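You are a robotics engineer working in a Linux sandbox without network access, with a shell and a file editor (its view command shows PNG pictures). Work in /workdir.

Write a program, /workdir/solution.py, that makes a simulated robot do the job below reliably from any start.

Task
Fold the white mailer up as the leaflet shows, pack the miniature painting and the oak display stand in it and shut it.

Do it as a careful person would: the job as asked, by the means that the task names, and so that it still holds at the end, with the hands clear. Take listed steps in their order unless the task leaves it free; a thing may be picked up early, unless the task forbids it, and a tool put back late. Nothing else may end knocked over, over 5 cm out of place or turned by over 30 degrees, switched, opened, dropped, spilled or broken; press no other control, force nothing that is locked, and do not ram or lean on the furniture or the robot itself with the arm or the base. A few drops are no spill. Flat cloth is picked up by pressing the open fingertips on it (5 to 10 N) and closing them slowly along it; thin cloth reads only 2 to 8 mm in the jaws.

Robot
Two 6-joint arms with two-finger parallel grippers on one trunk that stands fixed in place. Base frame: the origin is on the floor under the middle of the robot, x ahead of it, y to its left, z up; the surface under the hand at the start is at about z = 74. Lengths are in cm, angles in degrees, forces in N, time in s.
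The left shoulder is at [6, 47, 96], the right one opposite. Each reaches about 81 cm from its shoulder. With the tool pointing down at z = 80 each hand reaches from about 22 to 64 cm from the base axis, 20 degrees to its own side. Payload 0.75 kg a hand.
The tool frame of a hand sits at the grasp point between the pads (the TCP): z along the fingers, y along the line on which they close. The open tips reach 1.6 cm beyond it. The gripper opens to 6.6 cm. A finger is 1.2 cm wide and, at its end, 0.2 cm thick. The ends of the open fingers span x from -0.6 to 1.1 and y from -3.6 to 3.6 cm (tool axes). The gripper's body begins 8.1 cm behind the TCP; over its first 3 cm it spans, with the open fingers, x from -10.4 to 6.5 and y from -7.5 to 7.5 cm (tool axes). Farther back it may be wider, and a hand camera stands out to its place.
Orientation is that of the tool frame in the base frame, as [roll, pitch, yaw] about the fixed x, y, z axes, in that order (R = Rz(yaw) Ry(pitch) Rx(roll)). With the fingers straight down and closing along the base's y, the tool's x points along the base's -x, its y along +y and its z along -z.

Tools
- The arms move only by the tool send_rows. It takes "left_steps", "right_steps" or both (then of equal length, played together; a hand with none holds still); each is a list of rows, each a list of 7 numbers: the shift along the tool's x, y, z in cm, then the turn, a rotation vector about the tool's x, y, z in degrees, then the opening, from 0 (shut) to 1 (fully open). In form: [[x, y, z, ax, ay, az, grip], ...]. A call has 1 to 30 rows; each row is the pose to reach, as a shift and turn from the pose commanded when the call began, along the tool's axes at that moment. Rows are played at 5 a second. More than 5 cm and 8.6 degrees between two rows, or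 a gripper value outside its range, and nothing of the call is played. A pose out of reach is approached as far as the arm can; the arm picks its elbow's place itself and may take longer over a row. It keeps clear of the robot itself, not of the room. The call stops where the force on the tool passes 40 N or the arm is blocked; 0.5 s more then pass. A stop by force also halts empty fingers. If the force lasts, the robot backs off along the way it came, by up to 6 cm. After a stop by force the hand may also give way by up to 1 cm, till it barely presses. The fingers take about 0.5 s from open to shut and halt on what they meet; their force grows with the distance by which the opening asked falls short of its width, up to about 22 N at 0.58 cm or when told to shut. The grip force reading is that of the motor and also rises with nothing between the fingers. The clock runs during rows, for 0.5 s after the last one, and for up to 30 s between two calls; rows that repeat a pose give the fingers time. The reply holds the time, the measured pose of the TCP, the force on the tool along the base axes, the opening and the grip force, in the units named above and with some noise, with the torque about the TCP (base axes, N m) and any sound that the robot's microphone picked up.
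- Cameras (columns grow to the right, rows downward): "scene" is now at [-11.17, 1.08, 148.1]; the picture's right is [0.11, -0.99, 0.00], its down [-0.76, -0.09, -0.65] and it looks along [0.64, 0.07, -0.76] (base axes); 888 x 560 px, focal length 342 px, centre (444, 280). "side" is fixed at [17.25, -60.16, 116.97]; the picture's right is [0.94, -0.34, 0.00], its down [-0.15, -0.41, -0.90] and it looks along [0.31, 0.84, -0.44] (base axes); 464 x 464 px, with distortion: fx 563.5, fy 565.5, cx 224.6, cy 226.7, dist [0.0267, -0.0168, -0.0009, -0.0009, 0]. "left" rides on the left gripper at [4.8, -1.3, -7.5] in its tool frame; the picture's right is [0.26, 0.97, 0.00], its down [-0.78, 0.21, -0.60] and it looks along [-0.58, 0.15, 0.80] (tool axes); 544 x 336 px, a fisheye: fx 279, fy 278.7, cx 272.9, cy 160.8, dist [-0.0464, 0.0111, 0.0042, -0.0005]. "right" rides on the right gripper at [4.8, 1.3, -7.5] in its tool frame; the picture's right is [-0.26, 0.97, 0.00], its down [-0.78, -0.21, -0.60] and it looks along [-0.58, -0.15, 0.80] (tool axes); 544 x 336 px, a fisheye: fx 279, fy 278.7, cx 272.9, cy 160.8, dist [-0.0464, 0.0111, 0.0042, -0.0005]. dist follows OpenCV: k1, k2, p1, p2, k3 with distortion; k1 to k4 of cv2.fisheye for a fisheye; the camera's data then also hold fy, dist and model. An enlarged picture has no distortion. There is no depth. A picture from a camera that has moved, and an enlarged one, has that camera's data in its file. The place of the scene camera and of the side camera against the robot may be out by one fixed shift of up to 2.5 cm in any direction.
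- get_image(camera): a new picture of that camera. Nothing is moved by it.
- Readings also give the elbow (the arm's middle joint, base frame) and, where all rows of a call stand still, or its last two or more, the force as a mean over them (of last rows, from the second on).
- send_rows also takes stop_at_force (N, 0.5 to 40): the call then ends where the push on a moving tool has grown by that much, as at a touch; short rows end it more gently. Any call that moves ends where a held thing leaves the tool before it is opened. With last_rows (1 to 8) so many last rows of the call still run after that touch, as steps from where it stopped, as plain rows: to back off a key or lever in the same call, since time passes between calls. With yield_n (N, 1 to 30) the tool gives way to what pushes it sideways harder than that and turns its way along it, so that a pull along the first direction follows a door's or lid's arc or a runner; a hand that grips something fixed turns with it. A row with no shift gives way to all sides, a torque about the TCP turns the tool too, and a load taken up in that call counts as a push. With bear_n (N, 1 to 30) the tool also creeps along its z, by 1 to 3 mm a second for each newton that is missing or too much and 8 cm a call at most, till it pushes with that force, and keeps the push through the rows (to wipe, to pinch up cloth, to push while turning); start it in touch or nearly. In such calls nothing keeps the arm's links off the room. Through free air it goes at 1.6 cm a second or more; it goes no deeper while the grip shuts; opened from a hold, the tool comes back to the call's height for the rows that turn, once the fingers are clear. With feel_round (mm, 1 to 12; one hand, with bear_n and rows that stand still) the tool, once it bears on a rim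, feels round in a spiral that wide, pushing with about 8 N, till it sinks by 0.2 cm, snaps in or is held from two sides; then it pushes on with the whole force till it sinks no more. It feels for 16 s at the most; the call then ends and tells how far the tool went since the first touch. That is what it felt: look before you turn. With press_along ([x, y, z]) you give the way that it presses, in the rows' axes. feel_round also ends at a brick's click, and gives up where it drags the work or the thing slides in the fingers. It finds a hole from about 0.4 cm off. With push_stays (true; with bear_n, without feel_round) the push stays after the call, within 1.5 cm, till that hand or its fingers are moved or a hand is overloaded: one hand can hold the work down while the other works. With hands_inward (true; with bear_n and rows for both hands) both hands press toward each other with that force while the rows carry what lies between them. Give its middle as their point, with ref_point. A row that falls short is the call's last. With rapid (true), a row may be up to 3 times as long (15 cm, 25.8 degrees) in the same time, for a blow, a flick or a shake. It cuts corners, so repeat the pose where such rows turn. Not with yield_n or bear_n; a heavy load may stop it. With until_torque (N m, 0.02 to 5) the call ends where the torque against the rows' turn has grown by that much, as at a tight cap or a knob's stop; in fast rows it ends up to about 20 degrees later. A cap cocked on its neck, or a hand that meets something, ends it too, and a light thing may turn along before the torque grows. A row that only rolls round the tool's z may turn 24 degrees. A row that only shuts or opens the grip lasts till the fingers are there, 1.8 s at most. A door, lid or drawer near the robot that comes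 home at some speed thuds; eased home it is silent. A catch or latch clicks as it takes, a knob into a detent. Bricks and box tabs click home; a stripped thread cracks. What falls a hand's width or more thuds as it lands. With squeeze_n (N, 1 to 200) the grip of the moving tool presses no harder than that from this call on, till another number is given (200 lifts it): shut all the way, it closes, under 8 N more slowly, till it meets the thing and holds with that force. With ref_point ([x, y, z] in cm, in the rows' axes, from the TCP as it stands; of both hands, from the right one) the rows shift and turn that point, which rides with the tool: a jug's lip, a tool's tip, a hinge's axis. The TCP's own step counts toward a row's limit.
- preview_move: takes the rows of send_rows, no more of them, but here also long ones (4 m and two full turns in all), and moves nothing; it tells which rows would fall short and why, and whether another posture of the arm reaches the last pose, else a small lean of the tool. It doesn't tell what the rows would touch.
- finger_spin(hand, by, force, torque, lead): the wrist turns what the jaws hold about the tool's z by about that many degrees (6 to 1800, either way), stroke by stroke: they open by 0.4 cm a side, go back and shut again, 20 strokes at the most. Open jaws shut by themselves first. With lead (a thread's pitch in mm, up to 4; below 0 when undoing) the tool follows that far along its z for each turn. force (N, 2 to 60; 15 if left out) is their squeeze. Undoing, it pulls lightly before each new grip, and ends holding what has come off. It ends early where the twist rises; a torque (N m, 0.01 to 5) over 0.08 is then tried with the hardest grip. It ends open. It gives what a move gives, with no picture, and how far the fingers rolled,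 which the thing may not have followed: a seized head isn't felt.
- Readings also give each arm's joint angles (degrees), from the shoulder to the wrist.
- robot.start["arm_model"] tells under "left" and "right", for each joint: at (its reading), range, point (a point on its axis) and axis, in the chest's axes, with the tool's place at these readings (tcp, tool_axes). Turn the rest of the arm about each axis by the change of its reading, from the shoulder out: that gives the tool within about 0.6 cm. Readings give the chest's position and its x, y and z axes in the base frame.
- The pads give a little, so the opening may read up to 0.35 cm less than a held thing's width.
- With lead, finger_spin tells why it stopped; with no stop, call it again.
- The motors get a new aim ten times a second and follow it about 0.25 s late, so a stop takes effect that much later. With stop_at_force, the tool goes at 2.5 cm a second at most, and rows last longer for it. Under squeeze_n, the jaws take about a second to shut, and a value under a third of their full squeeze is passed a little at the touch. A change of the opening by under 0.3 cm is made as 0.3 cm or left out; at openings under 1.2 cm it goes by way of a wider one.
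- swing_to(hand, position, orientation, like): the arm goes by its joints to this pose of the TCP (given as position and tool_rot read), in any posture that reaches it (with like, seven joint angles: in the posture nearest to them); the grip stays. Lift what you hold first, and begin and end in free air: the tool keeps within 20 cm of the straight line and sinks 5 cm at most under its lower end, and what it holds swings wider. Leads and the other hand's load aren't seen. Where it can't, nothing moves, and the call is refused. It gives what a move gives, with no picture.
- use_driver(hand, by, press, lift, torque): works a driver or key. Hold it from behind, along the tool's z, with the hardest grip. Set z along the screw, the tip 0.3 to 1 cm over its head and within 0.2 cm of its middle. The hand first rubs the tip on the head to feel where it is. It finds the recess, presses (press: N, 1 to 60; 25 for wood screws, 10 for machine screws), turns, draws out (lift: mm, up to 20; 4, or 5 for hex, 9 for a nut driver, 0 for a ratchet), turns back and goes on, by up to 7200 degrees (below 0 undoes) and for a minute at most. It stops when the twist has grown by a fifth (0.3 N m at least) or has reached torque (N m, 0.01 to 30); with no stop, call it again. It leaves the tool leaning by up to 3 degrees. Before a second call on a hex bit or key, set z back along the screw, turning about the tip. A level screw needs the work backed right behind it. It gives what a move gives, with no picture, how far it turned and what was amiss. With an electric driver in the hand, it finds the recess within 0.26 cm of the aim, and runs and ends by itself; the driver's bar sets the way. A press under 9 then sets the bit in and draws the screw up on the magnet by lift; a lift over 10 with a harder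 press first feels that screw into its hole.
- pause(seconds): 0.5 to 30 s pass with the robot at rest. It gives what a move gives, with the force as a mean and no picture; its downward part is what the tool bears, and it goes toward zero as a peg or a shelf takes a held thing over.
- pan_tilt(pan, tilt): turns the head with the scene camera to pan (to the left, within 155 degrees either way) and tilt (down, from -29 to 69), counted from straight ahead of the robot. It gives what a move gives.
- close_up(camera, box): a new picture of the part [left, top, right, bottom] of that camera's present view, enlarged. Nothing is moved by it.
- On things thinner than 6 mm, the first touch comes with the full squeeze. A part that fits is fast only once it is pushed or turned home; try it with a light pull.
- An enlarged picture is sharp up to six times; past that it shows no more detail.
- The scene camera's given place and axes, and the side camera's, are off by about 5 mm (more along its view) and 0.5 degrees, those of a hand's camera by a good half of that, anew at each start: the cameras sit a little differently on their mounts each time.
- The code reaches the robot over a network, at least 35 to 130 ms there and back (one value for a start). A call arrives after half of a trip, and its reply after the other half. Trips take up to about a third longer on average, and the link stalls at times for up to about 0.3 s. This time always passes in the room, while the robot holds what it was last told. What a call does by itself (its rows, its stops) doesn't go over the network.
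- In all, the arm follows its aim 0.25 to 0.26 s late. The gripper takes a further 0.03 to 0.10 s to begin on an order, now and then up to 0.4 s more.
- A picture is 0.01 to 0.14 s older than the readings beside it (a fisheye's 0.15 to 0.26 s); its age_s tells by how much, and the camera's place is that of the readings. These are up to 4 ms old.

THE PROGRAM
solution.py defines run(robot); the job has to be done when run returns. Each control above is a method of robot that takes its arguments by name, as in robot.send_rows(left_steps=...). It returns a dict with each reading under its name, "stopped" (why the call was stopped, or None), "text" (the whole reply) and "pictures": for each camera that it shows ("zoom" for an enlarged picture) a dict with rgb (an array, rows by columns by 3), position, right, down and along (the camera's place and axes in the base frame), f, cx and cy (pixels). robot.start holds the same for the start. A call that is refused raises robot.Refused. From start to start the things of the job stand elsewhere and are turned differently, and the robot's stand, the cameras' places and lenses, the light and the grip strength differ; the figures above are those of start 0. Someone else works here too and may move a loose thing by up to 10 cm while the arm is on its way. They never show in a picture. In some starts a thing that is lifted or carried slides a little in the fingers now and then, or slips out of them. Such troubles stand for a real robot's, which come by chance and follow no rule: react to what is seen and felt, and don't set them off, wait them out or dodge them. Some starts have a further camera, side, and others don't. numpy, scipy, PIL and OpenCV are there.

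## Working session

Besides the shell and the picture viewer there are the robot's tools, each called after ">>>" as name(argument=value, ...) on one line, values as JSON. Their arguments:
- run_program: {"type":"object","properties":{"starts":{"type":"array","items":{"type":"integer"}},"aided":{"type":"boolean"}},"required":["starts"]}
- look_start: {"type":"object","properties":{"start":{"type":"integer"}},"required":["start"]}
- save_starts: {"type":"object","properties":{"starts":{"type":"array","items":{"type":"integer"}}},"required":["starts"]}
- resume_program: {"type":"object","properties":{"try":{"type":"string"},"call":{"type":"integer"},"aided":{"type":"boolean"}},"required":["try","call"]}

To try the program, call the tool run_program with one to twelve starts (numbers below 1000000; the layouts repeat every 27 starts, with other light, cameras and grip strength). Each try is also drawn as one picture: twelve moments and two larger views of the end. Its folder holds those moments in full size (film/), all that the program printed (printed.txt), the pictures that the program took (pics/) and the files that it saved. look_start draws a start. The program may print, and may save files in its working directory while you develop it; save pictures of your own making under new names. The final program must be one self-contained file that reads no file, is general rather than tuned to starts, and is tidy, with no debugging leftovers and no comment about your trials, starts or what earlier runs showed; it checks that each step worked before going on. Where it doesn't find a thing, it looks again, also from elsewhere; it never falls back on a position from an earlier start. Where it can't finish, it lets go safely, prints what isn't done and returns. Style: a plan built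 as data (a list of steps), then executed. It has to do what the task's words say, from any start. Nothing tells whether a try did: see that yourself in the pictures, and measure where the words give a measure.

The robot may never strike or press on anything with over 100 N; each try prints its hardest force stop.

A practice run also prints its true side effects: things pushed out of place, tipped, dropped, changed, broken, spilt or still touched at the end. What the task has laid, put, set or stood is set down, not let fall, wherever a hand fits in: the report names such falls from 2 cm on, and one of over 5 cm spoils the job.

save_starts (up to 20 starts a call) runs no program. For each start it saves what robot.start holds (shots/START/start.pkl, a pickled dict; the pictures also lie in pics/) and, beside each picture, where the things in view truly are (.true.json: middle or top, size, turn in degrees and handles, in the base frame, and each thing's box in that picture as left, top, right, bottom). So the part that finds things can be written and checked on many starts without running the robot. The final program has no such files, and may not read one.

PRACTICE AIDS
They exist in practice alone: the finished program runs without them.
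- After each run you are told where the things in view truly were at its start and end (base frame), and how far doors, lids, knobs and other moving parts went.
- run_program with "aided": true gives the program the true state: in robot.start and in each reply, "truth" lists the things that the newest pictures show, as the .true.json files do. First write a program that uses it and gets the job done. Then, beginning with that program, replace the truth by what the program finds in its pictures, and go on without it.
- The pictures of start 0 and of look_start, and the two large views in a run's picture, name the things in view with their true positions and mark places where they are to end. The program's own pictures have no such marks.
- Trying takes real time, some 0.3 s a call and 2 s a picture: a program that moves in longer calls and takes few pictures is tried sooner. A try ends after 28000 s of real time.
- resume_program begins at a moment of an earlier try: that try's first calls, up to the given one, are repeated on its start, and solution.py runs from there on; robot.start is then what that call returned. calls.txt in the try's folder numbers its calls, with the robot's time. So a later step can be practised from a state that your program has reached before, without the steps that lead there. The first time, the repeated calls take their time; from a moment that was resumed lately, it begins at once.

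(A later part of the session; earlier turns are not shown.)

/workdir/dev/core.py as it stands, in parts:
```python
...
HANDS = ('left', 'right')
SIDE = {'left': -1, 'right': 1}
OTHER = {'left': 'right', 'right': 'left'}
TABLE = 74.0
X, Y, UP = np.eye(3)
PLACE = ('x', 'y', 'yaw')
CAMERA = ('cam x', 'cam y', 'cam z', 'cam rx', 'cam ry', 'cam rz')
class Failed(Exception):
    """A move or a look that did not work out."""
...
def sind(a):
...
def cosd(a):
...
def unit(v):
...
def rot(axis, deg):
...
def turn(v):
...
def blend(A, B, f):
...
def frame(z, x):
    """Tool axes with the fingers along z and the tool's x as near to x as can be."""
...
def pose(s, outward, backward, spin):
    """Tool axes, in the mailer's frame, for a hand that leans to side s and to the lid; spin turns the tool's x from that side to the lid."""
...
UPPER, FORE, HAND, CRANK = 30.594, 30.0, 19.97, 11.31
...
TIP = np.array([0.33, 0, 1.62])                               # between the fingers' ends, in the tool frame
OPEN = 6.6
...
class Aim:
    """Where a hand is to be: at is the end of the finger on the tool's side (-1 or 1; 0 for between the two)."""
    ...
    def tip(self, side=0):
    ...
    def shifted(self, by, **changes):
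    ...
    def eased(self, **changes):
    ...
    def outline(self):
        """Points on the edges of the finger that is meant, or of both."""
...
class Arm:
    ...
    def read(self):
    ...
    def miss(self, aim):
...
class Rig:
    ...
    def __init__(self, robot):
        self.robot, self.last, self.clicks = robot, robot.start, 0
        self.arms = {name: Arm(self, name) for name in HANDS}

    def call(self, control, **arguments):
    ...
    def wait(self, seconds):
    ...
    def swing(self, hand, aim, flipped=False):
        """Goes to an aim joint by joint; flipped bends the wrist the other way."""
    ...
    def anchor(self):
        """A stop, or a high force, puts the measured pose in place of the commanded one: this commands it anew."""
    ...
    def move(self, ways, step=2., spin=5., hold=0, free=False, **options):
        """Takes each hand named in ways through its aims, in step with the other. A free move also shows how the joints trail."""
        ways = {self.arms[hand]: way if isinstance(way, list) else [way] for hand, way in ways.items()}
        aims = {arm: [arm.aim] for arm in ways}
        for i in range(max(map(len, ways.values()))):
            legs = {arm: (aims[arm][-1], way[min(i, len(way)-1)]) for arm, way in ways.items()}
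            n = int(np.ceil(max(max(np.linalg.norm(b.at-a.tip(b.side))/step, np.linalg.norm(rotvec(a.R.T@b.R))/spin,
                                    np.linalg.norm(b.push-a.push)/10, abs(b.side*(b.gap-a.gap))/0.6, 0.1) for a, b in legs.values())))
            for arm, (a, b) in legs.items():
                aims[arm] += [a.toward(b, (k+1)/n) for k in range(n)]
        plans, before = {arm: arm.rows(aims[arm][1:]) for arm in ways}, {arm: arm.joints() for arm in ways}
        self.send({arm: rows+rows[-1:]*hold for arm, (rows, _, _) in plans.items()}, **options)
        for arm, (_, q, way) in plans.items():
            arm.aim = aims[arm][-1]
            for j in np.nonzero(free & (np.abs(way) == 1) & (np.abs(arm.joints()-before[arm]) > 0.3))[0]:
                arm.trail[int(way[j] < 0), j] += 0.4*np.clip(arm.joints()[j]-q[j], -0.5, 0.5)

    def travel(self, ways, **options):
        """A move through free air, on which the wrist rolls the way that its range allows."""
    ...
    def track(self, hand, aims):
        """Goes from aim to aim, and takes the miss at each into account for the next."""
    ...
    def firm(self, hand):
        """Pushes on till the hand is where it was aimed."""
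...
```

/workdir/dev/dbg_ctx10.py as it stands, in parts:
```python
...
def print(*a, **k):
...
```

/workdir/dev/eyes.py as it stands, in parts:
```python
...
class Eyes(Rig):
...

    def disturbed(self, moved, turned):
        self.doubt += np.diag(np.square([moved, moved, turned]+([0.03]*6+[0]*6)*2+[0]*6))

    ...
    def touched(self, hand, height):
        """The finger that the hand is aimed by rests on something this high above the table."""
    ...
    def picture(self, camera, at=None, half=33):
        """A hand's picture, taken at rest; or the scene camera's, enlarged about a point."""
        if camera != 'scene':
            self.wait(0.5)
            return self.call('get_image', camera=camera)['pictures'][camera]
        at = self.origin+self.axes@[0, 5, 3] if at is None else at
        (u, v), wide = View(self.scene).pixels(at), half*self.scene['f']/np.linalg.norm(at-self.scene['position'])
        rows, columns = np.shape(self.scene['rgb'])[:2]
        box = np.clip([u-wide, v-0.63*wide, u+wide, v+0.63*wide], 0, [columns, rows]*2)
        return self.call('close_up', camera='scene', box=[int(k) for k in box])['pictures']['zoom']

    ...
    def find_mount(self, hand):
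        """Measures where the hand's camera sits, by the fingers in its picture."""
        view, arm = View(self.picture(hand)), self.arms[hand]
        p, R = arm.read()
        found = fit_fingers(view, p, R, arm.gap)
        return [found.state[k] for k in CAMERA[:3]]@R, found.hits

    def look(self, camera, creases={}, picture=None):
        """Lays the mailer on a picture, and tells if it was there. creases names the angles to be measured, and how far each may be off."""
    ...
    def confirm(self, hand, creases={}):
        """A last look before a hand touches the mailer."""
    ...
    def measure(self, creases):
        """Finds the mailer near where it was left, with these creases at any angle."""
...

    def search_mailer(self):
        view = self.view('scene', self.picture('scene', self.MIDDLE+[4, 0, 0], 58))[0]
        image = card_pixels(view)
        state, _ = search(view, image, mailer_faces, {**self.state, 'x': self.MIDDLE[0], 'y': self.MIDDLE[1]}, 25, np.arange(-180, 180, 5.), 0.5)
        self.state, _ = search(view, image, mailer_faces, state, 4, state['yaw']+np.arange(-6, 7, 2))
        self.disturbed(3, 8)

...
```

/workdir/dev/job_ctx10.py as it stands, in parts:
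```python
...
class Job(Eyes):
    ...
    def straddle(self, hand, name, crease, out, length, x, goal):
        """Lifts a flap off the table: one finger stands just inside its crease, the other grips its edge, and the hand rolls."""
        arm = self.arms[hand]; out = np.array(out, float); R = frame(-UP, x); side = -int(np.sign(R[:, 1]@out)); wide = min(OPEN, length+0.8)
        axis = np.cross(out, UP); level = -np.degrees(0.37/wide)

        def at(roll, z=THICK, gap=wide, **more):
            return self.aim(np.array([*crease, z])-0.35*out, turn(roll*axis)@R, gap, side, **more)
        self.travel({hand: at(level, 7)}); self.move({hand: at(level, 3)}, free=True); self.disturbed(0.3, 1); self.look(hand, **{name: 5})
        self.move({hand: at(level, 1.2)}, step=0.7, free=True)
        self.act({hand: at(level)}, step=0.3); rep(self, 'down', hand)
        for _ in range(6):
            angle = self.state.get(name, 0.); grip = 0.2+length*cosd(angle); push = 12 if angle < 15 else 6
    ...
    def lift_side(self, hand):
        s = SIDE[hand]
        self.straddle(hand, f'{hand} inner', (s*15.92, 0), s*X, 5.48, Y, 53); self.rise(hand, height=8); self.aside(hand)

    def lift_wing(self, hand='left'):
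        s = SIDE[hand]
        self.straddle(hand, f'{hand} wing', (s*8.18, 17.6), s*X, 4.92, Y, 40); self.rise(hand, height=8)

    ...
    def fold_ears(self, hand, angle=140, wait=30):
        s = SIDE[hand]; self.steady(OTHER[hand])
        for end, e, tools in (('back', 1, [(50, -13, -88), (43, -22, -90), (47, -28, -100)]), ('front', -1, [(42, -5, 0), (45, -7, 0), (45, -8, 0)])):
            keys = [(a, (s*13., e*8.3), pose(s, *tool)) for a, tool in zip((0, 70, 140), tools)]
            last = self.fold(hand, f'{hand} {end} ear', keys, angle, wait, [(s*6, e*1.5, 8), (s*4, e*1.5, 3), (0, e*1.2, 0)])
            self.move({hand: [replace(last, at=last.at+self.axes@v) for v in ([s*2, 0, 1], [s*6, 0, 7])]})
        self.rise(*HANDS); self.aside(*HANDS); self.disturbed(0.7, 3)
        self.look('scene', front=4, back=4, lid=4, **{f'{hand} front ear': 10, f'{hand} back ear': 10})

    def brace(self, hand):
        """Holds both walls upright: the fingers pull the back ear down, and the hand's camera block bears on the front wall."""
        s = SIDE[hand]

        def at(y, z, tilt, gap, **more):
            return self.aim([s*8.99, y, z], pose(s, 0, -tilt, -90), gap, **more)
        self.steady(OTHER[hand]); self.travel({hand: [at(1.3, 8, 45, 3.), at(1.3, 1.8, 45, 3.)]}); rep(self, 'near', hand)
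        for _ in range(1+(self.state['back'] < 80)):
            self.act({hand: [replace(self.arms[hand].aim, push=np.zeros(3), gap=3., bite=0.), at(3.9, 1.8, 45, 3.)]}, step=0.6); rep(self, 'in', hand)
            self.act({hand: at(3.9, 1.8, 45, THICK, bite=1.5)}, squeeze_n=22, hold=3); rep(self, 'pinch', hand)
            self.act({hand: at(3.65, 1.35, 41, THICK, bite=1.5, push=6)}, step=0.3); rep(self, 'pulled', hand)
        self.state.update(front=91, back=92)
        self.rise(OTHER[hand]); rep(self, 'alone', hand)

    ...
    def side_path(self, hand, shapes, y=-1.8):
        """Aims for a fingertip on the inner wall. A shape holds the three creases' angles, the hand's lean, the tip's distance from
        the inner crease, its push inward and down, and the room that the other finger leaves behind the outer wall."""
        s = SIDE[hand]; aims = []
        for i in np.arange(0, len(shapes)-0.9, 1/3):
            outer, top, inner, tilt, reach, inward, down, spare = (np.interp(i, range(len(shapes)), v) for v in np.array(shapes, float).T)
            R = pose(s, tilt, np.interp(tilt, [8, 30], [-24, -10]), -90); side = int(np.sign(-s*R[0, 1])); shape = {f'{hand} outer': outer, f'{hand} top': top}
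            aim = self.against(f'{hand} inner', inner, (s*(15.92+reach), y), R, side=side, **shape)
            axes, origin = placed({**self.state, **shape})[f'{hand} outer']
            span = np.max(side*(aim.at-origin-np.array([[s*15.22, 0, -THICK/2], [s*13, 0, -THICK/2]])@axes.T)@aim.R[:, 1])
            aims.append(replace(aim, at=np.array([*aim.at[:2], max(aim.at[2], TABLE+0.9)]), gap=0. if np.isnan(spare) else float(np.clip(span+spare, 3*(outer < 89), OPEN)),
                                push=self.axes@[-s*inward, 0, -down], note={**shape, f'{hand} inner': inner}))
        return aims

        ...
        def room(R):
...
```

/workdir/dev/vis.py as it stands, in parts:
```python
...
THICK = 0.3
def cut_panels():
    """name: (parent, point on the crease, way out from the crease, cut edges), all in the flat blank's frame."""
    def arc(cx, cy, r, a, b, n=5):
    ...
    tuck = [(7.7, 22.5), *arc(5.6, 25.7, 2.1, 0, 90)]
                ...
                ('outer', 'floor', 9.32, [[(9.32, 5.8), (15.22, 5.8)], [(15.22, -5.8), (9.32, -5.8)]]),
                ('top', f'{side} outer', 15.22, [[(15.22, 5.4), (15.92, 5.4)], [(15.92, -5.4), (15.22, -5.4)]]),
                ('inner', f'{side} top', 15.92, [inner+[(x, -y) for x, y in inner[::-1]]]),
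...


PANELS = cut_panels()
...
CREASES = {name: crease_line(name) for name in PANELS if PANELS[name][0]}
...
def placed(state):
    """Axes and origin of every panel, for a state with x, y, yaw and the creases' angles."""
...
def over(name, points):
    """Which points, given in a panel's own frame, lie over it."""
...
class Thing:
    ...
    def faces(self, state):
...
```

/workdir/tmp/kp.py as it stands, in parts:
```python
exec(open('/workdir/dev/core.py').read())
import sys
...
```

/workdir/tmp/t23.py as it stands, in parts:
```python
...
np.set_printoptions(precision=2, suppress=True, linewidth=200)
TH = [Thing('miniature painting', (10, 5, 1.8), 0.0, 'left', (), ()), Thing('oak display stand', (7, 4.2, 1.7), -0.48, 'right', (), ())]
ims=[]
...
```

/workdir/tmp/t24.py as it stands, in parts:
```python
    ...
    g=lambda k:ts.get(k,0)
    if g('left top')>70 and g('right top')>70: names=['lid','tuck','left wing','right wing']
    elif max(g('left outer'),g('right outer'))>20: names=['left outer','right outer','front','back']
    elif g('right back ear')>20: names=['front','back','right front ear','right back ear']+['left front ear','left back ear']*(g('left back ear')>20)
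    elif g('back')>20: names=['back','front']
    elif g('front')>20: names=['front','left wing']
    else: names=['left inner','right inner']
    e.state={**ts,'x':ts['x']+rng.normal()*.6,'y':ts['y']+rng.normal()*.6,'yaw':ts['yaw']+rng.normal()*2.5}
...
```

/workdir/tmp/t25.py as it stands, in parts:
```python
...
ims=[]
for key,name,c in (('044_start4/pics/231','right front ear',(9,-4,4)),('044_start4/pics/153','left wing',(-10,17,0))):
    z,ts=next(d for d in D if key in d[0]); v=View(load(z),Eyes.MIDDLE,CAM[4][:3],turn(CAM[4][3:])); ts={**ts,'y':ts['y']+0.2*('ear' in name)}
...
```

```bash
cd /workdir; cat > dev/hands.py <<'EOF'


# ---------------------------------------------------------------- moves that several steps share
HINGE, WALL = 5.65, 5.9
SPRING = 0.015                                                # N cm per degree, for each cm of a crease
CREEP = 15                                                    # seconds till a held crease has given all that it will
LENGTH = {name: np.ptp(CREASES[name], axis=0).max()+1 for name in CREASES}
WINGS = ('left wing', 'right wing')


def rest(angle):
    """Where a crease springs back to after it was held at this angle."""
    return 0.73*(angle-25)


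def span(start, end, step=6):
    return np.linspace(start, end, int(abs(end-start)/step)+2)


class Hands(Eyes):
    """Places and tool axes are given here in the mailer's frame."""

    def aim(self, at, R, gap=OPEN, side=0, push=0., bite=0.):
        return Aim(self.origin+self.axes@np.array(at, float), self.axes@R, gap, side, -push*UP, bite)

    def beside(self, aim, *shifts):
        return [aim.shifted(self.axes@np.array(shift, float)) for shift in shifts]

    def against(self, name, angle, spot, R, gap=0., side=0, off=0., force=0., **creases):
        """The aim that puts a finger on a panel's outer face, with its tip over spot, when the panel is folded to angle."""
        axes, origin = placed({**self.state, name: angle, **creases})[name]
        aim = Aim(origin+axes@[*spot, 0], self.axes@R, gap, side, force*axes[:, 2])
        points = (aim.outline()-origin)@axes
        return aim.shifted(-axes[:, 2]*(np.max(points[over(name, points), 2], initial=0)+THICK/2+off))

    def arc(self, name, keys, start, end, **more):
        """Aims that push a panel from one angle to another. keys has, for some angles, the spot to push on and the tool's axes."""
        aims, (_, crease, out, _) = [], PANELS[name]
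        for angle in span(start, end):
            at = np.interp(angle, [key[0] for key in keys], range(len(keys)))
            i = min(int(at), len(keys)-2)
            (_, a, A), (_, b, B) = keys[i:i+2]
            spot = np.array(a)+(at-i)*(np.array(b)-a)
            force = SPRING*LENGTH[name]*np.clip(min(angle-self.angle(name), angle/2), 0, None)/((spot-crease)@out)
            aims.append(self.against(name, angle, spot, blend(A, B, at-i), force=force, **more))
        return aims

    def across(self, name, spot, along, x, gap, out=0., push=0., **creases):
        """The aim that has a panel between the jaws, which point along a direction in it; out draws them back."""
        axes, origin = placed({**self.state, **creases})[name]
        R = axes@frame([*along, 0], x)
        return Aim(origin+axes@[*spot, 0]-out*R[:, 2], R, gap, 0, -push*UP, 1.5*(gap <= THICK))

    def pinch(self, hand, aim):
        self.move({hand: aim}, squeeze_n=22, hold=3)
        if not aim.gap-0.35 < self.arms[hand].gap < aim.gap+0.5 or self.arms[hand].gap < 0.12:
            raise Failed(f'the {hand} hand did not get hold of the card')

    def rise(self, *hands, height=14.):
        aims = {hand: self.arms[hand].aim.eased() for hand in hands}
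        self.move({hand: [aim, aim.shifted(max(TABLE+height-aim.at[2], 0)*UP)] for hand, aim in aims.items()}, step=3.)

    def away(self, hand):
        return Aim(np.array([36, 2-29*SIDE[hand], TABLE+19]), frame([0, 0.3*SIDE[hand], -1], [-1, -SIDE[hand], 0]))

    def aside(self, *hands):
        ways = {hand: self.away(hand) for hand in hands if np.linalg.norm(self.arms[hand].miss(self.away(hand))) > 3}
        if ways:
            self.travel(ways)

    def stow(self):
        """Clears the scene camera's view of the whole table."""
        for hand in HANDS:
            self.swing(hand, Aim(np.array([30, -42*SIDE[hand], TABLE+30]), frame(-UP, -X)))

    def withdraw(self, hand):
        """Takes a hand away from wherever it is: it lets go, backs out, rises and leaves to its side."""
        s, now = SIDE[hand], self.arms[hand].now()
        if self.state and now.at[2] < TABLE+25 and np.linalg.norm(now.at-self.away(hand).at) > 3:
            loose = replace(now, gap=min(now.gap+1.5, OPEN)*(now.gap > 0.12))
            self.move({hand: loose}, hold=2)
            out = loose.shifted(-5*now.R[:, 2]+0.5*UP)
            high = out.shifted(max(TABLE+12-out.at[2], 0)*UP)
            clear = self.beside(high, [s*max(21-s*(high.at-self.origin)@self.axes[:, 0], 0), 0, 4])[0]
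            for aim in (out, high, clear):
                if self.arms[hand].cramp(aim) < 2:
                    self.move({hand: aim})
        self.swing(hand, self.away(hand))

    def survey(self, creases=()):
        """Measures the mailer. If it isn't where it was left, it is sought with the hands out of view, and then by their cameras."""
        for camera in (None, 'scene', *HANDS):
            if camera == 'scene':
                self.stow()
            elif camera:
                self.swing(camera, self.away(camera))
            if camera:
                self.search_mailer(camera)
            if self.state and self.measure(creases):
                return
        raise Failed('the mailer cannot be found')

    def land(self, hands, at, height=THICK):
        """Sets fingers down lightly, and learns their height from the touch. at(hand, z, push) gives the aims."""
        self.move({hand: at(hand, height+1, 0) for hand in hands}, free=True)
        self.move({hand: [at(hand, height, 0), at(hand, height, 4)] for hand in hands}, step=0.4)
        for hand in hands:
            self.touched(hand, height)

    def hold(self, hand, spot, R, push=15.):
        """Presses the mailer's floor down with shut fingers."""
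        def at(_, z, push):
            return self.aim([*spot, z], R, 0, push=push)
        self.travel({hand: at(hand, 9, 0)})
        self.confirm(hand)
        self.land([hand], at)
        self.move({hand: at(hand, THICK, push)})

    def steady(self, hand):
        self.hold(hand, (SIDE[hand]*3.6, -2.2), pose(SIDE[hand], 17, -3, 180), 12)

    def box_grip(self, hand, gap, z=3.6, **more):
        return self.aim([SIDE[hand]*8.97, -2.4, z], pose(SIDE[hand], 0, -20, 90), gap, **more)

    def hold_box(self, hand):
        """Holds the mailer by a finished side wall."""
        self.travel({hand: self.box_grip(hand, 3.5, 10)})
        self.confirm(hand)
        self.move({hand: self.box_grip(hand, 3.5)}, free=True)
        self.pinch(hand, self.box_grip(hand, 1., bite=1.5))
        self.move({hand: self.box_grip(hand, 1., bite=1.5, push=8)})

    def free_box(self, hand):
        self.move({hand: [self.box_grip(hand, 1., bite=1.5), self.box_grip(hand, 3.5)]}, hold=2)
        self.move({hand: self.box_grip(hand, 3.5, 10)})

    def press_side(self, hand, y):
        """Holds the mailer down by the top of a side wall."""
        s = SIDE[hand]

        def at(x, z, push=0.):
            return self.aim([s*x, y, z], pose(s, 45, 0, -90), 0, push=push)
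        self.travel({hand: at(15, 10)})
        self.confirm(hand, {'lid': 3, 'tuck': 8, **dict.fromkeys(WINGS, 5)})
        self.move({hand: [at(11, 7.5), at(9.05, 7)]}, free=True)
        self.move({hand: [at(9.05, 6.3), at(9.05, 6.3, 12)]}, step=0.5)
        if self.arms[hand].now().at[2] < TABLE+5.6:
            raise Failed(f'the {hand} hand slid off the wall')

    def leave(self, hand):
        aim = self.arms[hand].aim.eased()
        self.move({hand: self.beside(aim, [0, 0, 0], [0, 0, 0.5], [SIDE[hand]*7, 0, 4])})

    def locked(self, side):
        return self.angle(f'{side} outer') > 80

    def place(self, station):
        """Slides the mailer to where both hands can do the next step."""
        goal = dict(zip(PLACE, station))
        for _ in range(3):
            off = np.hypot(goal['x']-self.state['x'], goal['y']-self.state['y'])/1.2+abs(goal['yaw']-self.state['yaw'])/4
            holders = [side for side in HANDS if self.locked(side)]
            if off < 1.5 or not holders and any(self.angle(f'{side} outer') > 10 for side in HANDS):
                return
            if holders:
                self.shove(holders[-1], goal)
            else:
                self.drag(goal)
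            self.aside(*HANDS)
            self.survey()

    def shove(self, hand, goal):
        self.hold_box(hand)
        self.state.update(goal)
        self.move({hand: self.box_grip(hand, 1., bite=1.5, push=3)}, step=0.8, spin=3)
        self.free_box(hand)

    def drag(self, goal):
        """Slides the blank under the shut fingers of both hands."""
        def choose(hand):
            s, standing = SIDE[hand], self.angle('front') > 20
            spots = [(s*13, -2)] if standing else [(s*x, y) for x, y in ((12.5, 0), (12.5, -3), (12.5, 3), (11.5, 8.5), (11.5, -8.5))]
            leans = [(12, 0)] if standing else product((12, 25), (0, -15, 15))
            ends = [placed(state)['floor'] for state in (self.state, goal)]
            return min(product(spots, [pose(s, *lean, 0) for lean in leans]), key=lambda way: max(
                self.arms[hand].cramp(Aim(p+R@[*way[0], 0], R@way[1])) for R, p in ends)+0.01*abs(way[0][1]))
        ways = {hand: choose(hand) for hand in HANDS}

        def at(hand, z, push):
            return self.aim([*ways[hand][0], z], ways[hand][1], 0, push=push)
        self.travel({hand: at(hand, 8, 0) for hand in HANDS})
        self.confirm('left')
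        self.land(HANDS, at)
        self.move({hand: at(hand, THICK, 7) for hand in HANDS})
        self.state.update(goal)
        self.move({hand: at(hand, THICK, 7) for hand in HANDS}, step=0.8, spin=3)
        self.move({hand: arm.aim.shifted(np.clip(arm.miss(arm.aim), -1.5, 1.5)*[1, 1, 0]) for hand, arm in self.arms.items()}, step=0.5)
        self.move({hand: at(hand, THICK, 0) for hand in HANDS})
        self.rise(*HANDS, height=8)
EOF
cat > dev/fold.py <<'EOF'


# ---------------------------------------------------------------- folding
class Folder(Hands):
    def begin(self):
        """Finds the mailer, and learns each arm's errors by looking at it from several sides."""
        self.stow()
        self.call('pan_tilt', pan=8, tilt=52)
        self.scene = self.call('get_image', camera='scene')['pictures']['scene']
        for hand in HANDS:
            self.find_mount(hand)
        self.survey()
        for hand in HANDS:
            s, looks = SIDE[hand], 0
            self.swing(hand, self.away(hand))
            for ahead, forward, outward, spin in ((0, 0, 15, 0), (4, -35, 15, 50), (0, 30, 30, -50), (6, -15, 45, 0)):
                R = frame([-np.tan(np.radians(forward)), s*np.tan(np.radians(outward)), -1], rot('z', spin)@[-0.5, -s, 0])
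                self.travel({hand: Aim(np.array([34+ahead, 9-s*11, TABLE+10]), R)})
                looks += self.look(hand)
            self.aside(hand)
            if looks < 2:
                raise Failed(f'the {hand} hand does not see the mailer')

    def straddle(self, hand, name, crease, out, length, x, goal):
        """Lifts a flap off the table: one finger stands just inside its crease, the other grips its edge, and the hand rolls.

        It does so again till the flap has been at the goal; once the flap stands between the jaws, it is held there."""
        arm, R, wide = self.arms[hand], frame(-UP, x), min(OPEN, length+0.8)
        side, axis, level = -int(np.sign(R[:, 1]@out)), np.cross(out, UP), -np.degrees(0.37/wide)

        def at(roll, z=THICK, gap=wide, **more):
            return self.aim(np.array([*crease, z])-0.35*out, turn(roll*axis)@R, gap, side, **more)
        self.travel({hand: at(level, 7)})
        self.move({hand: at(level, 3)}, free=True)
        self.confirm(hand, {name: 5})
        self.land([hand], lambda _, z, push: at(3, z, push=push))
        for _ in range(5):
            angle = self.angle(name)
            grip, push = 0.2+length*cosd(angle), 11 if angle < 15 else 6
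            self.move({hand: at(level, push=push)}, spin=3)
            self.move({hand: at(level, gap=grip, bite=1.5 if angle < 30 else 0.8, push=push)}, squeeze_n=10, hold=2)
            while angle >= 30 and grip > THICK and arm.squeeze < 6.5:
                grip = max(THICK, min(grip, arm.gap)-0.6)
                angle = np.degrees(np.arccos((grip-THICK)/length))
                self.move({hand: at(level, gap=grip, bite=0.8, push=push)}, hold=1)
            if arm.gap < 1:
                self.move({hand: at(goal-90, gap=THICK, bite=1.5, push=push)}, spin=3, squeeze_n=20)
                self.wait(CREEP)
                self.move({hand: at(-5, gap=THICK, bite=1.5, push=push)})
                self.move({hand: at(-5, gap=2.5, push=3)}, hold=1)
                self.state[name] = rest(goal-5)
                break
            roll = min(goal-angle, 52)
            self.move({hand: [at((roll+level)*f, gap=grip-less, bite=1.5, push=push) for f, less in ((0.5, 0.1), (1, 0.4))]}, spin=3)
            held = arm.squeeze > 3
            self.move({hand: [replace(at(0, push=3), R=arm.aim.R), at(level, push=3)]})
            self.state[name] = 0.45*(angle+roll) if held else angle
            if not held or angle+roll > goal-8:
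                break
        self.rise(hand, height=10)

    def lift_side(self, hand):
        self.straddle(hand, f'{hand} inner', (SIDE[hand]*15.92, 0), SIDE[hand]*X, 5.48, Y, 53)

    def lift_wing(self):
        self.straddle('left', 'left wing', (-8.18, 17.6), -X, 4.92, Y, 40)

    def fold_front(self):
        self.straddle('left', 'front', (4, -HINGE), -Y, WALL, -X, 138)

    def raise_back(self, angle=98):
        """One finger slides in under the lifted wing, and raises the lid and with it the back wall."""
        def fork(twist, back, up):
            return frame([1, -back, -up], rot('x', twist)@-Y)

        def under(x, z, push=0.):
            return self.aim([x, 14.6, z], fork(0, 0, 0.7), OPEN, side, push)
        keys = [(18, (-7.3, 14), fork(5, 0, 0.7)), (40, (-7.3, 13), fork(30, 0.1, 0.6)), (65, (-7.3, 12.5), fork(55, 0.15, 0.5)),
                (100, (-7.3, 12.4), fork(80, 0.05, 0.45))]
        side, start = -int(np.sign(keys[0][2][2, 1])), self.angle('back')
        self.hold('right', (2, -1.6), pose(1, 4, -15, 90))
        self.travel({'left': under(-15, 5)})
        if start < 15:
            self.land(['left'], lambda _, z, push: under(-15, z, push), 0)
            self.track('left', [under(*at) for at in ((-15, 0.9), (-14, 0.7), (-12.3, 0.45), (-10.5, 0.35), (-8.9, 0.35), (-8.7, 1.5), (-7.3, 2.2))])
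        else:
            first = self.arc('back', keys, start-10, angle, gap=OPEN, side=side)[0]
            self.move({'left': self.beside(first, [-8, 0, 1], [0, 0, 0])})
        self.move({'left': self.arc('back', keys, max(20, start-10), angle, gap=OPEN, side=side)}, step=1.)
        self.firm('left')
        self.wait(CREEP)
        self.state['back'] = rest(angle+4)
        path = self.arc('back', keys, angle, 45, gap=OPEN, side=side)
        self.move({'left': path+self.beside(path[-1], [-9, 0.5, 4])})
        self.rise(*HANDS)

    def fold_back(self, angle=143):
        """The lid is taken from the side and swung over the floor; the other hand holds the floor till the lid needs its room."""
        def grip(back, gap=THICK, out=0.):
            lid = self.angle('lid') if gap > THICK else np.interp(back, [85, 112], [0, -7])
            return self.across('lid', (-6.8, 15.3), (cosd(33), -sind(33)), Y, gap, out, np.interp(back, [85, 105], [0, 3]), back=back, lid=lid)
        self.hold('right', (1, -1.2), pose(1, 3, -21, 90))
        start = self.angle('back')
        self.travel({'left': grip(start, 5.5, 9)})
        self.move({'left': grip(start, 5.5)}, free=True)
        self.pinch('left', grip(start))
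        self.move({'left': [grip(back) for back in span(start, 112)]})
        self.move({'right': self.beside(self.arms['right'].aim.eased(), [0, 0, 0], [0.5, -2.5, 7.5], [22, -5, 11])}, step=3.)
        self.move({'left': [grip(back) for back in span(112, angle)]})
        self.wait(CREEP)
        self.move({'left': [grip(back) for back in span(angle, 83)]})
        self.state.update(back=82, lid=0)
        self.move({'left': grip(83, 5.5)}, hold=1)
        self.move({'left': grip(83, 5.5, 9)})

    def fold_ears(self, hand, angle=140):
        s = SIDE[hand]
        self.steady(OTHER[hand])
        for end, e, tools in (('back', 1, [(50, -13, -88), (43, -22, -90), (47, -28, -100)]), ('front', -1, [(42, -5, 0), (45, -7, 0), (45, -8, 0)])):
            name, keys = f'{hand} {end} ear', [(a, (s*13., e*8.3), pose(s, *tool)) for a, tool in zip((0, 70, 140), tools)]
            if self.angle(name) > 76:
                continue
            path = self.arc(name, keys, self.angle(name)-3, angle)
            high, *near = self.beside(path[0], [s*6, e*1.5, 8], [s*4, e*1.5, 3], [0, e*1.2, 0])
            self.travel({hand: high})
            self.move({hand: near}, free=True)
            self.move({hand: path}, step=1.)
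            self.firm(hand)
            self.wait(CREEP)
            self.state[name] = rest(angle)
            path = self.arc(name, keys, angle, rest(angle)-12)
            self.move({hand: path}, step=1.5)
            self.move({hand: self.beside(path[-1], [s*2, 0, 1], [s*6, 0, 7])})
        self.rise(*HANDS)

    def brace(self, hand):
        """Holds both walls upright: the fingers pull the back ear down, and the hand's camera block bears on the front wall."""
        s, start = SIDE[hand], 2.7-WALL*cosd(self.angle('front'))

        def at(y, z, tilt, gap, push=0.):
            return self.aim([s*(8.99+0.3*(gap > THICK)), y, z], pose(s, 0, -tilt, -90), gap, push=push, bite=1.5*(gap <= THICK))
        self.steady(OTHER[hand])
        self.travel({hand: [at(start, 8, 45, 3.6), at(start, 1.8, 45, 3.6)]})
        for _ in range(1+(self.angle('back') < 80)):
            self.move({hand: [self.arms[hand].aim.eased(gap=3.6, bite=0.), at(3.9, 1.8, 45, 3.6)]}, step=0.6)
            self.pinch(hand, at(3.9, 1.8, 45, THICK))
            self.move({hand: at(3.6, 1.25, 41, THICK, 10)}, step=0.3)
        self.rise(OTHER[hand])
        self.aside(OTHER[hand])
        for push in (14, 18):
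            if self.measure(['front', 'back']) and self.angle('back') > 86:
                break
            self.move({hand: replace(self.arms[hand].aim, push=-push*UP)})

    def unbrace(self, hand):
        aim = self.arms[hand].aim.eased()
        self.move({hand: [aim, aim.eased(gap=3., bite=0.)]}, hold=2)
        self.move({hand: self.beside(self.arms[hand].aim, [0, -2.3, 0.5], [0, -2.6, 8])})

    def side_path(self, hand, shapes, y):
        """Aims for a fingertip on the inner wall. A shape holds the three creases' angles, the hand's lean, the tip's distance from the inner
        crease, its push inward and down, and the room that the other finger leaves behind the outer wall (nan for shut jaws)."""
        s, aims = SIDE[hand], []
        for i in np.arange(0, len(shapes)-0.9, 1/3):
            outer, top, inner, tilt, reach, inward, down, spare = (np.interp(i, range(len(shapes)), v) for v in np.array(shapes, float).T)
            R, creases = pose(s, tilt, np.interp(tilt, [8, 30], [-24, -10]), -90), {f'{hand} outer': outer, f'{hand} top': top}
            aim = self.against(f'{hand} inner', inner, (s*(15.92+reach), y), R, side=int(np.sign(-s*R[0, 1])), **creases)
            axes, origin = placed({**self.state, **creases})[f'{hand} outer']
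            behind = np.max(aim.side*(aim.at-origin-np.array([[s*15.22, 0, -THICK/2], [s*13, 0, -THICK/2]])@axes.T)@aim.R[:, 1])
            gap = 0. if np.isnan(spare) else float(np.clip(behind+spare, 3*(outer < 89), OPEN))
            aims.append(aim.shifted(max(TABLE+0.9-aim.at[2], 0)*UP, gap=gap, push=self.axes@[-s*inward, 0, -down]))
        return aims

    def raise_side(self, hand):
        """Shut fingers under the inner wall lift the whole side against the ears."""
        s = SIDE[hand]
        shapes = [(outer, top, inner, 38, reach, inward, 0, np.nan) for outer, top, inner, reach, inward in (
            (0, 0, 18, 5., 0), (8, 6, 36, 4.4, 1), (29, 9, 42, 4., 1), (57, 10, 44, 4., 1), (88, 10, 42, 4.2, 1.5))]
        self.travel({hand: self.beside(self.side_path(hand, shapes, -1.8)[0], [s*2, 0, 6])})
        self.look(hand, {f'{hand} inner': 5})
        path = self.side_path(hand, shapes, -1.8)
        self.move({hand: self.beside(path[0], [s*1.5, 0, 0])}, free=True)
        self.move({hand: path}, step=1.)
        self.move({hand: [self.beside(aim, [s*k/6, 0, k/5])[0] for k, aim in enumerate(path[:4:-1])]+self.beside(path[5], [s*4, 0, 1])})
        self.state.update({f'{hand} outer': 45, f'{hand} top': 1, f'{hand} inner': 24})

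    def roll_side(self, hand):
        """One finger rolls the inner wall over the ears and down; the jaws then squeeze it till its tabs drop into the slots."""
        s, arm, clicks = SIDE[hand], self.arms[hand], self.clicks

        def grip(gap, z, **more):
            return self.aim([s*8.97, -1.2, z], pose(s, 0, -23, -90), gap, **more)
        path = self.side_path(hand, [(38, 1, 24, 52, 1.5, 0, 0, 1), (65, 4, 28, 42, 1.5, 1, 0, 1), (90, 5, 30, 32, 1.5, 2, 1, 1),
                                     (91, 15, 52, 26, 1.5, 7, 4, 1), (91, 45, 55, 20, 1.8, 6, 6, 0.8), (91, 72, 58, 14, 2.4, 3, 6, 0.5),
                                     (90, 88, 58, 8, 3.5, 0, 4, 0.3), (90, 92, 62, 2, 5., 0, 2, 0.2)], -1.2)
        self.travel({hand: self.beside(path[0], [s*2, 0, 0])})
        for part in (path[:13], path[13:16], path[16:19], path[19:]):
            self.move({hand: part}, step=1., squeeze_n=12)
        for z in (1.5, 1.7, 1.9, 2.2):
            self.move({hand: grip(0.9, z, bite=1.)}, hold=3, squeeze_n=22)
            if arm.gap < 1.05:
                break
        for push in (8, 12, 16):
            self.move({hand: grip(0.9, z-0.4, bite=1., push=push)}, hold=1)
            self.wait(2)
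            if self.clicks > clicks:
                break
        self.state.update({f'{hand} outer': 90, f'{hand} top': 80, f'{hand} inner': 100, f'{hand} front ear': 90, f'{hand} back ear': 90})
        self.move({hand: [arm.aim.eased(), grip(2.5, 1.5)]}, hold=1)
        wide = self.beside(grip(OPEN, 1.5), [s*0.5, -1.3, 3])[0]
        self.move({hand: [wide, *self.beside(wide.shifted(-7*wide.R[:, 2]), [s*1.5, 0, 0])]})

    def lock_side(self, hand):
        holder = OTHER[hand]
        hold, free = (self.hold_box, self.free_box) if self.locked(holder) else (self.brace, self.unbrace)
        hold(holder)
        if self.angle(f'{hand} outer') < 30:
            self.raise_side(hand)
        self.roll_side(hand)
        free(holder)

    def fold_tuck(self, angle=110):
        """The tuck flap is only bent, not held, so that its spring will keep the lid shut."""
        def grip(tuck, gap=THICK, out=0.):
            return self.across('tuck', (5.6, 25.6), (-cosd(10), -sind(10)), Y, gap, out, tuck=tuck)
        self.hold_box('left')
        start, end = self.angle('tuck'), 0.45*angle
        self.travel({'right': grip(start, 4., 6)})
        self.move({'right': grip(start, 4.)}, free=True)
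        self.pinch('right', grip(start))
        self.move({'right': [grip(tuck) for tuck in (*span(start, angle), angle, angle, *span(angle, end))]})
        self.state['tuck'] = end
        self.move({'right': grip(end, 3.)}, hold=1)
        self.move({'right': grip(end, 3., 7)})
        self.free_box('left')

    def bend_wing(self, hand, angle=120):
        s, name = SIDE[hand], f'{hand} wing'

        def grip(wing, gap=THICK, out=0.):
            return self.across(name, (s*10.9, 17.9), (-s*cosd(24), -sind(24)), -Y, gap, out, **{name: wing})
        self.press_side(OTHER[hand], -1)
        start, away = self.angle(name), self.away(hand)
        near = grip(start, 4., 6)
        high = replace(near, at=away.at+(HAND+TIP[2])*(near.R-away.R)[:, 2])
        self.aside(hand)
        self.swing(hand, high, flipped=True)
        self.move({hand: near}, step=3., free=True)
        self.move({hand: grip(start, 4.)}, free=True)
        self.pinch(hand, grip(start))
        self.move({hand: [grip(wing) for wing in span(start, angle)]})
        self.wait(CREEP)
        self.state[name] = rest(angle)
        self.move({hand: [grip(wing) for wing in span(angle, rest(angle))]})
        self.move({hand: grip(rest(angle), 3.)}, hold=1)
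        self.move({hand: [grip(rest(angle), 3., 6), high]}, step=3., spin=7.5)
        self.swing(hand, away)
        self.leave(OTHER[hand])

    def fold_wings(self, angle=160):
        """Each hand squeezes a wing onto the lid, with one fingertip on the wing and the other behind the lid."""
        def squeeze(hand, wing, off=0.):
            R, (axes, origin) = pose(SIDE[hand], 62, 0, 180), placed(self.state)['lid']
            aim = self.against(f'{hand} wing', wing, (SIDE[hand]*12.1, 17.6), R, side=-int(np.sign(R[1, 1])), off=off)
            return replace(aim, gap=float(np.clip((aim.at-origin)@axes[:, 2]+THICK/2+np.interp(wing, [100, 135], [0.8, 0]), 0, OPEN)))
        start = min(map(self.angle, WINGS))
        self.travel({hand: squeeze(hand, start, 5) for hand in HANDS})
        self.move({hand: squeeze(hand, start, 1) for hand in HANDS}, free=True)
        for a, b in ((start, max(start, 90)), (max(start, 90), 130), (130, angle)):
            self.move({hand: [squeeze(hand, wing) for wing in span(a, b, 7)] for hand in HANDS}, step=1., squeeze_n=22)
        self.wait(CREEP)
        ways = {}
        for hand, arm in self.arms.items():
            behind = replace(arm.aim, at=arm.aim.tip(-arm.aim.side), side=-arm.aim.side, gap=OPEN-0.6)
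            ways[hand] = [behind, *self.beside(replace(behind, gap=OPEN), [0, 0.6, 0], [0, 0.6, 0], [SIDE[hand]*10, 0.6, 2])]
        self.move(ways)
        self.state.update(dict.fromkeys(WINGS, rest(angle)))

    def cup(self, lid, tuck):
        """The left hand with one finger on the lid and the other on the tuck flap."""
        panels, spots = placed({**self.state, 'lid': lid, 'tuck': tuck}), {'lid': (-1.5, 19.5), 'tuck': (-1.5, 25.3)}
        ends = {name: panels[name][1]+panels[name][0]@[*spot, 0] for name, spot in spots.items()}
        for _ in range(3):
            across = unit((ends['tuck']-ends['lid'])@self.axes*[0, 1, 1])
            R = frame(cosd(58)*np.cross(X, across)+sind(58)*X, X)
            side = int(np.sign(R[:, 1]@across))
            on_lid = self.against('lid', lid, spots['lid'], R, side=-side, tuck=tuck)
            ends = {'lid': on_lid.at, 'tuck': self.against('tuck', tuck, spots['tuck'], R, side=side, lid=lid).at}
        return replace(on_lid, gap=np.linalg.norm(ends['tuck']-ends['lid']))

    def shut(self):
        """The tuck flap is steered in behind the front wall; then its finger rolls away, and the other presses the lid home."""
        self.press_side('right', 1)
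        path = [self.cup(*shape) for shape in ((12, 80), (21, 90), (30, 100), (38, 108), (45, 116), (52, 118), (58, 120), (63, 119), (67, 117), (70, 115))]
        self.travel({'left': self.beside(path[0], [-3, 5, 5])})
        for part in (path[:1], path[1:3], path[3:5], path[5:7], path[7:8], path[8:]):
            self.move({'left': part}, step=1.)
        for lid, f, gap, force in ((72, 0.45, 4.1, 2), (74, 0.85, 5., 2), (77, 1, OPEN, 2), (85, 1, OPEN, 2), (91, 1, OPEN, 3), (91, 1, OPEN, 10)):
            R = blend(self.axes.T@path[-1].R, pose(-1, 50, -8, 180), f)
            self.move({'left': self.against('lid', lid, (-1.5, 19.5), R, gap, path[-1].side, force=force)}, step=0.7)
        self.wait(CREEP)
        self.state.update(lid=90, tuck=90)
        self.rise('left')
        self.leave('right')
EOF
cat > dev/plan.py <<'EOF'


# ---------------------------------------------------------------- packing
LOW_GRIP = 0.55                                               # height of the fingertips beside a thing that is taken


class Job(Folder):
    load = None                                               # the thing in a hand

    def find(self, thing):
        """Where a thing lies. It is sought with the hands aside, then with them out of view, then by its hand's camera."""
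        state = self.spot(thing, 'scene')
        if not state:
            self.stow()
            state = self.spot(thing, 'scene')
        for x in (34, 46, 54):
            if not state:
                self.swing(thing.hand, Aim(np.array([x, thing.parking[1], TABLE+20]), frame([0.3, 0, -1], -X)))
                state = self.spot(thing, thing.hand)
        if not state:
            raise Failed(f'the {thing.name} cannot be found')
        self.aside(*HANDS)
        return state

    def over_thing(self, state, grip, z, **more):
        """An aim above a thing; grip gives the tool's axes in the thing's frame."""
        return Aim(np.array([state['x'], state['y'], TABLE+z]), rot('z', state['yaw'])@grip, **more)

    def take(self, thing, state, grip):
        hand, arm, width = thing.hand, self.arms[thing.hand], thing.size[1]
        self.travel({hand: self.over_thing(state, grip, 9)})
        for height in (9, 4):
            self.move({hand: self.over_thing(state, grip, height)}, free=True)
            seen = self.spot(thing, hand, state)
            if not seen or np.hypot(seen['x']-state['x'], seen['y']-state['y']) > 2.5:
                raise Failed(f'the {thing.name} is not where it was')
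            state.update(seen, yaw=(seen['yaw']-state['yaw']+90) % 180-90+state['yaw'])
        self.move({hand: self.over_thing(state, grip, 2.6)}, free=True)
        self.move({hand: self.over_thing(state, grip, LOW_GRIP)}, step=0.7)
        if arm.miss(arm.aim)[2] < -0.7:
            raise Failed(f'a finger came down on the {thing.name}')
        self.move({hand: self.over_thing(state, grip, LOW_GRIP, gap=width, bite=1.5)}, squeeze_n=16, hold=3)
        self.load = thing
        self.check_grip()

    def check_grip(self):
        thing = self.load
        if abs(self.arms[thing.hand].gap-thing.size[1]+0.1) > 0.45:
            self.load = None
            raise Failed(f'the {thing.name} is not in the hand')

    def let_go(self, gap):
        hand, self.load = self.load.hand, None
        self.move({hand: self.arms[hand].aim.eased(gap=gap, bite=0.)}, hold=2)
        self.move({hand: self.arms[hand].aim.shifted(3*UP)}, step=1.)
        self.rise(hand, height=12)

    def set_down(self):
        """Puts what is held on the table, beside the mailer."""
        hand = self.load.hand
        aim = self.arms[hand].aim.eased()
        x = SIDE[hand]*(aim.at-self.origin)@self.axes[:, 0]
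        if x < 20 and self.angle('front') > 20:
            self.rise(hand, height=9)
            self.move({hand: self.beside(self.arms[hand].aim, [SIDE[hand]*(20-x), -2, 0])})
        aim = self.arms[hand].aim
        self.move({hand: aim.shifted((TABLE+LOW_GRIP-aim.at[2])*UP)}, step=1.)
        self.let_go(OPEN)

    def packing_grip(self, thing, state):
        """The grip that will lay a thing in the mailer from front to back, and how cramped it is where the thing lies."""
        grips = [rot('z', turned)@pose(SIDE[thing.hand], 0, -15, 90) for turned in (90, -90)]
        cramps = [max(self.arms[thing.hand].cramp(self.over_thing(state, grip, z)) for z in (LOW_GRIP, 9)) for grip in grips]
        return grips[np.argmin(cramps)], min(cramps)

    def park(self, thing):
        """Moves a thing, just above the table, to where the folding leaves it alone and it is easy to take."""
        hand, state = thing.hand, self.find(thing)
        inmost = np.min(-SIDE[hand]*(np.concatenate(thing.faces(state))[:, 1]-thing.parking[1]))
        if inmost > -thing.size[1]/2-0.5 and self.packing_grip(thing, state)[1] < 0.3:
            return

        def carry(grip, turned, z, **more):
            ends = [[state[k] for k in PLACE], [*thing.parking, state['yaw']+turned]]
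            return [self.over_thing(dict(zip(PLACE, at)), grip, z, **more) for at in np.linspace(*ends, 10)]

        def cost(way):
            along, across, spin, turned = way
            cramp = max(self.arms[hand].cramp(aim) for aim in carry(pose(1, along, across, spin), turned, LOW_GRIP))
            return cramp+abs(along)/300+abs(across)/40+abs(turned)/1000
        ways = product((0, 15, -15, 30, -30, 40, -40), (0, 10, -10), (0, 180), (-state['yaw'] % 180, -state['yaw'] % 180-180))
        *lean, turned = min(ways, key=cost)
        self.take(thing, state, pose(1, *lean))
        self.rise(hand, height=LOW_GRIP+1.5)
        path = carry(pose(1, *lean), turned, LOW_GRIP+1.5, gap=thing.size[1], bite=1.5)
        self.move({hand: path}, free=True)
        self.check_grip()
        self.move({hand: path[-1].shifted(-1.5*UP)}, step=0.5)
        self.let_go(OPEN)

    def in_box(self, state):
        x, y, _ = (np.array([state['x'], state['y'], TABLE])-self.origin)@self.axes
        return abs(x) < 7.5 and abs(y) < 4

    def pack(self, thing):
        hand, s, state = thing.hand, SIDE[thing.hand], self.find(thing)
        if self.in_box(state):
            return
        if self.packing_grip(thing, state)[1] > 1:
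            self.park(thing)
            self.aside(hand)
            state = self.find(thing)
        self.take(thing, state, self.packing_grip(thing, state)[0])

        def at(x, y, z):
            return self.aim([x, y, z], pose(s, 0, -15, 90), thing.size[1], bite=1.5)
        x, y = thing.seat
        self.rise(hand, height=3)
        self.check_grip()
        self.travel({hand: at(s*19, -4, 4)})
        self.check_grip()
        self.move({hand: [at(s*18, -4, 9), at(x, -3, 9)]}, step=3., free=True)
        self.move({hand: at(x, y, 7.5)}, step=1., free=True)
        self.check_grip()
        self.in_hand(thing)
        self.move({hand: at(x, y, LOW_GRIP+THICK)}, step=0.7)
        if self.arms[hand].miss(self.arms[hand].aim)[2] < -0.8:
            raise Failed(f'the {thing.name} does not go down into the mailer')
        self.let_go(thing.size[1]+0.6)
        self.aside(hand)
        self.survey()
        if not self.in_box(self.find(thing)):
            raise Failed(f'the {thing.name} is not in the mailer')

    def in_hand(self, thing):
        self.picture(thing.hand)

    def retreat(self):
        """Sets down what is held and takes the hands away, the one that moved last first."""
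        for hand in self.order[::-1]:
            for _ in range(3):
                try:
                    if self.load and self.load.hand == hand:
                        self.set_down()
                    self.withdraw(hand)
                    break
                except Failed as trouble:
                    print(f'Taking the {hand} hand away: {trouble}')


# ---------------------------------------------------------------- the plan
@dataclass
class Step:
    what: str
    do: Callable
    args: tuple = ()
    station: tuple = None                                     # x, y and yaw that the mailer needs for it
    goal: dict = field(default_factory=dict)                  # the least angles at which creases have to stay after it
    also: tuple = ()                                          # other creases that it may move


PAINTING = Thing('miniature painting', (10, 5, 1.8), 0., 'left', (42, 49), (-2.6, 0.55))
STAND = Thing('oak display stand', (7, 4.2, 1.7), -0.48, 'right', (48, -25.5), (3.2, 0.8))
NEAR, TURNED, MIDDLE = (33, 1, -90), (33, 9, -65), (36.5, 4, -90)
WALLS = ('front', 'back')
TRIES = 4
PLAN = [
    Step('find the mailer', Job.begin),
    Step('move the stand clear of the folding', Job.park, (STAND,)),
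    Step('move the painting clear of the folding', Job.park, (PAINTING,)),
    Step('lift the left side off the table', Job.lift_side, ('left',), NEAR, {'left inner': 15}),
    Step('lift the right side off the table', Job.lift_side, ('right',), NEAR, {'right inner': 15}),
    Step('lift the left wing off the table', Job.lift_wing, (), TURNED, {'left wing': 5}),
    Step('fold the front wall up', Job.fold_front, (), TURNED, {'front': 66}),
    Step('raise the back wall', Job.raise_back, (), TURNED, {'back': 48}),
    Step('fold the back wall up', Job.fold_back, (), MIDDLE, {'back': 76}, ('front',)),
    Step('fold the right ears in', Job.fold_ears, ('right',), MIDDLE, {'right back ear': 75, 'right front ear': 75}, WALLS),
    Step('fold the left ears in', Job.fold_ears, ('left',), MIDDLE, {'left back ear': 75, 'left front ear': 75}, WALLS),
    Step('fold and lock the left side', Job.lock_side, ('left',), MIDDLE, {'left outer': 82}, WALLS),
    Step('fold and lock the right side', Job.lock_side, ('right',), MIDDLE, {'right outer': 82}, WALLS),
    Step('pack the painting', Job.pack, (PAINTING,), MIDDLE),
    Step('pack the stand', Job.pack, (STAND,), MIDDLE),
    Step('fold the tuck flap', Job.fold_tuck, (), MIDDLE, {'tuck': 35}, ('lid',)),
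    Step('bend the right wing', Job.bend_wing, ('right',), MIDDLE, {'right wing': 58}, ('lid',)),
    Step('bend the left wing', Job.bend_wing, ('left',), MIDDLE, {'left wing': 58}, ('lid',)),
    Step('fold the wings in', Job.fold_wings, (), MIDDLE, dict.fromkeys(WINGS, 88), ('lid', 'tuck')),
    Step('shut the lid', Job.shut, (), MIDDLE, {'lid': 86})]


def carry_out(job, step):
    """Does a step, and does it again till it is seen to have worked. Tells whether it has."""
    creases = [name for name in PANELS if name in (*step.also, *step.goal)]

    def short():
        return [f'the {name} is at {job.angle(name):.0f} degrees' for name, least in step.goal.items() if job.angle(name) < least]
    for attempt in range(TRIES):
        try:
            if attempt and job.scene:
                job.survey(creases)
            if short() or not step.goal:
                job.anchor()
                if step.station:
                    job.place(step.station)
                step.do(job, *step.args)
                job.aside(*HANDS)
                job.survey(creases)
            if short():
                raise Failed(', '.join(short()))
            return True
        except Failed as trouble:
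            print(f'Try {attempt+1} to {step.what}: {trouble}')
            job.retreat()
    return False


def run(robot):
    job = Job(robot)
    for i, step in enumerate(PLAN):
        if not carry_out(job, step):
            print('Not done:', '; '.join(left.what for left in PLAN[i:]))
            return
    print('The mailer is folded, packed and shut.')
EOF
python3 - <<'EOF'
import re
p='/workdir/dev/core.py'; s=open(p).read()
s=s.replace("""        self.robot, self.last, self.clicks = robot, robot.start, 0
""","""        self.robot, self.last, self.clicks, self.order = robot, robot.start, 0, list(HANDS)
""")
s=s.replace("""        ways = {self.arms[hand]: way if isinstance(way, list) else [way] for hand, way in ways.items()}
        aims =""","""        self.order.sort(key=lambda hand: hand in ways)
        ways = {self.arms[hand]: way if isinstance(way, list) else [way] for hand, way in ways.items()}
        aims =""")
open(p,'w').write(s)
p='/workdir/dev/eyes.py'; s=open(p).read()
s=s.replace("""    def disturbed(self, moved, turned):""","""    def angle(self, crease):
        return self.state.get(crease, 0.)

    def disturbed(self, moved, turned):""")
s=s.replace("""        return [found.state[k] for k in CAMERA[:3]]@R, found.hits
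""","""        if found.hits > 25:
            self.mounts[hand][:3] = [found.state[k] for k in CAMERA[:3]]@R
        else:
            self.doubt[self.PARTS[hand], self.PARTS[hand]][6:9, 6:9] = 0.3**2*np.eye(3)
""")
s=s.replace("""    def search_mailer(self):
        view = self.view('scene', self.picture('scene', self.MIDDLE+[4, 0, 0], 58))[0]""","""    def search_mailer(self, camera):
        view = self.view(camera, self.picture(camera, self.MIDDLE+[4, 0, 0], 58))[0]""")
open(p,'w').write(s)
EOF
```

```text
(no output)
```

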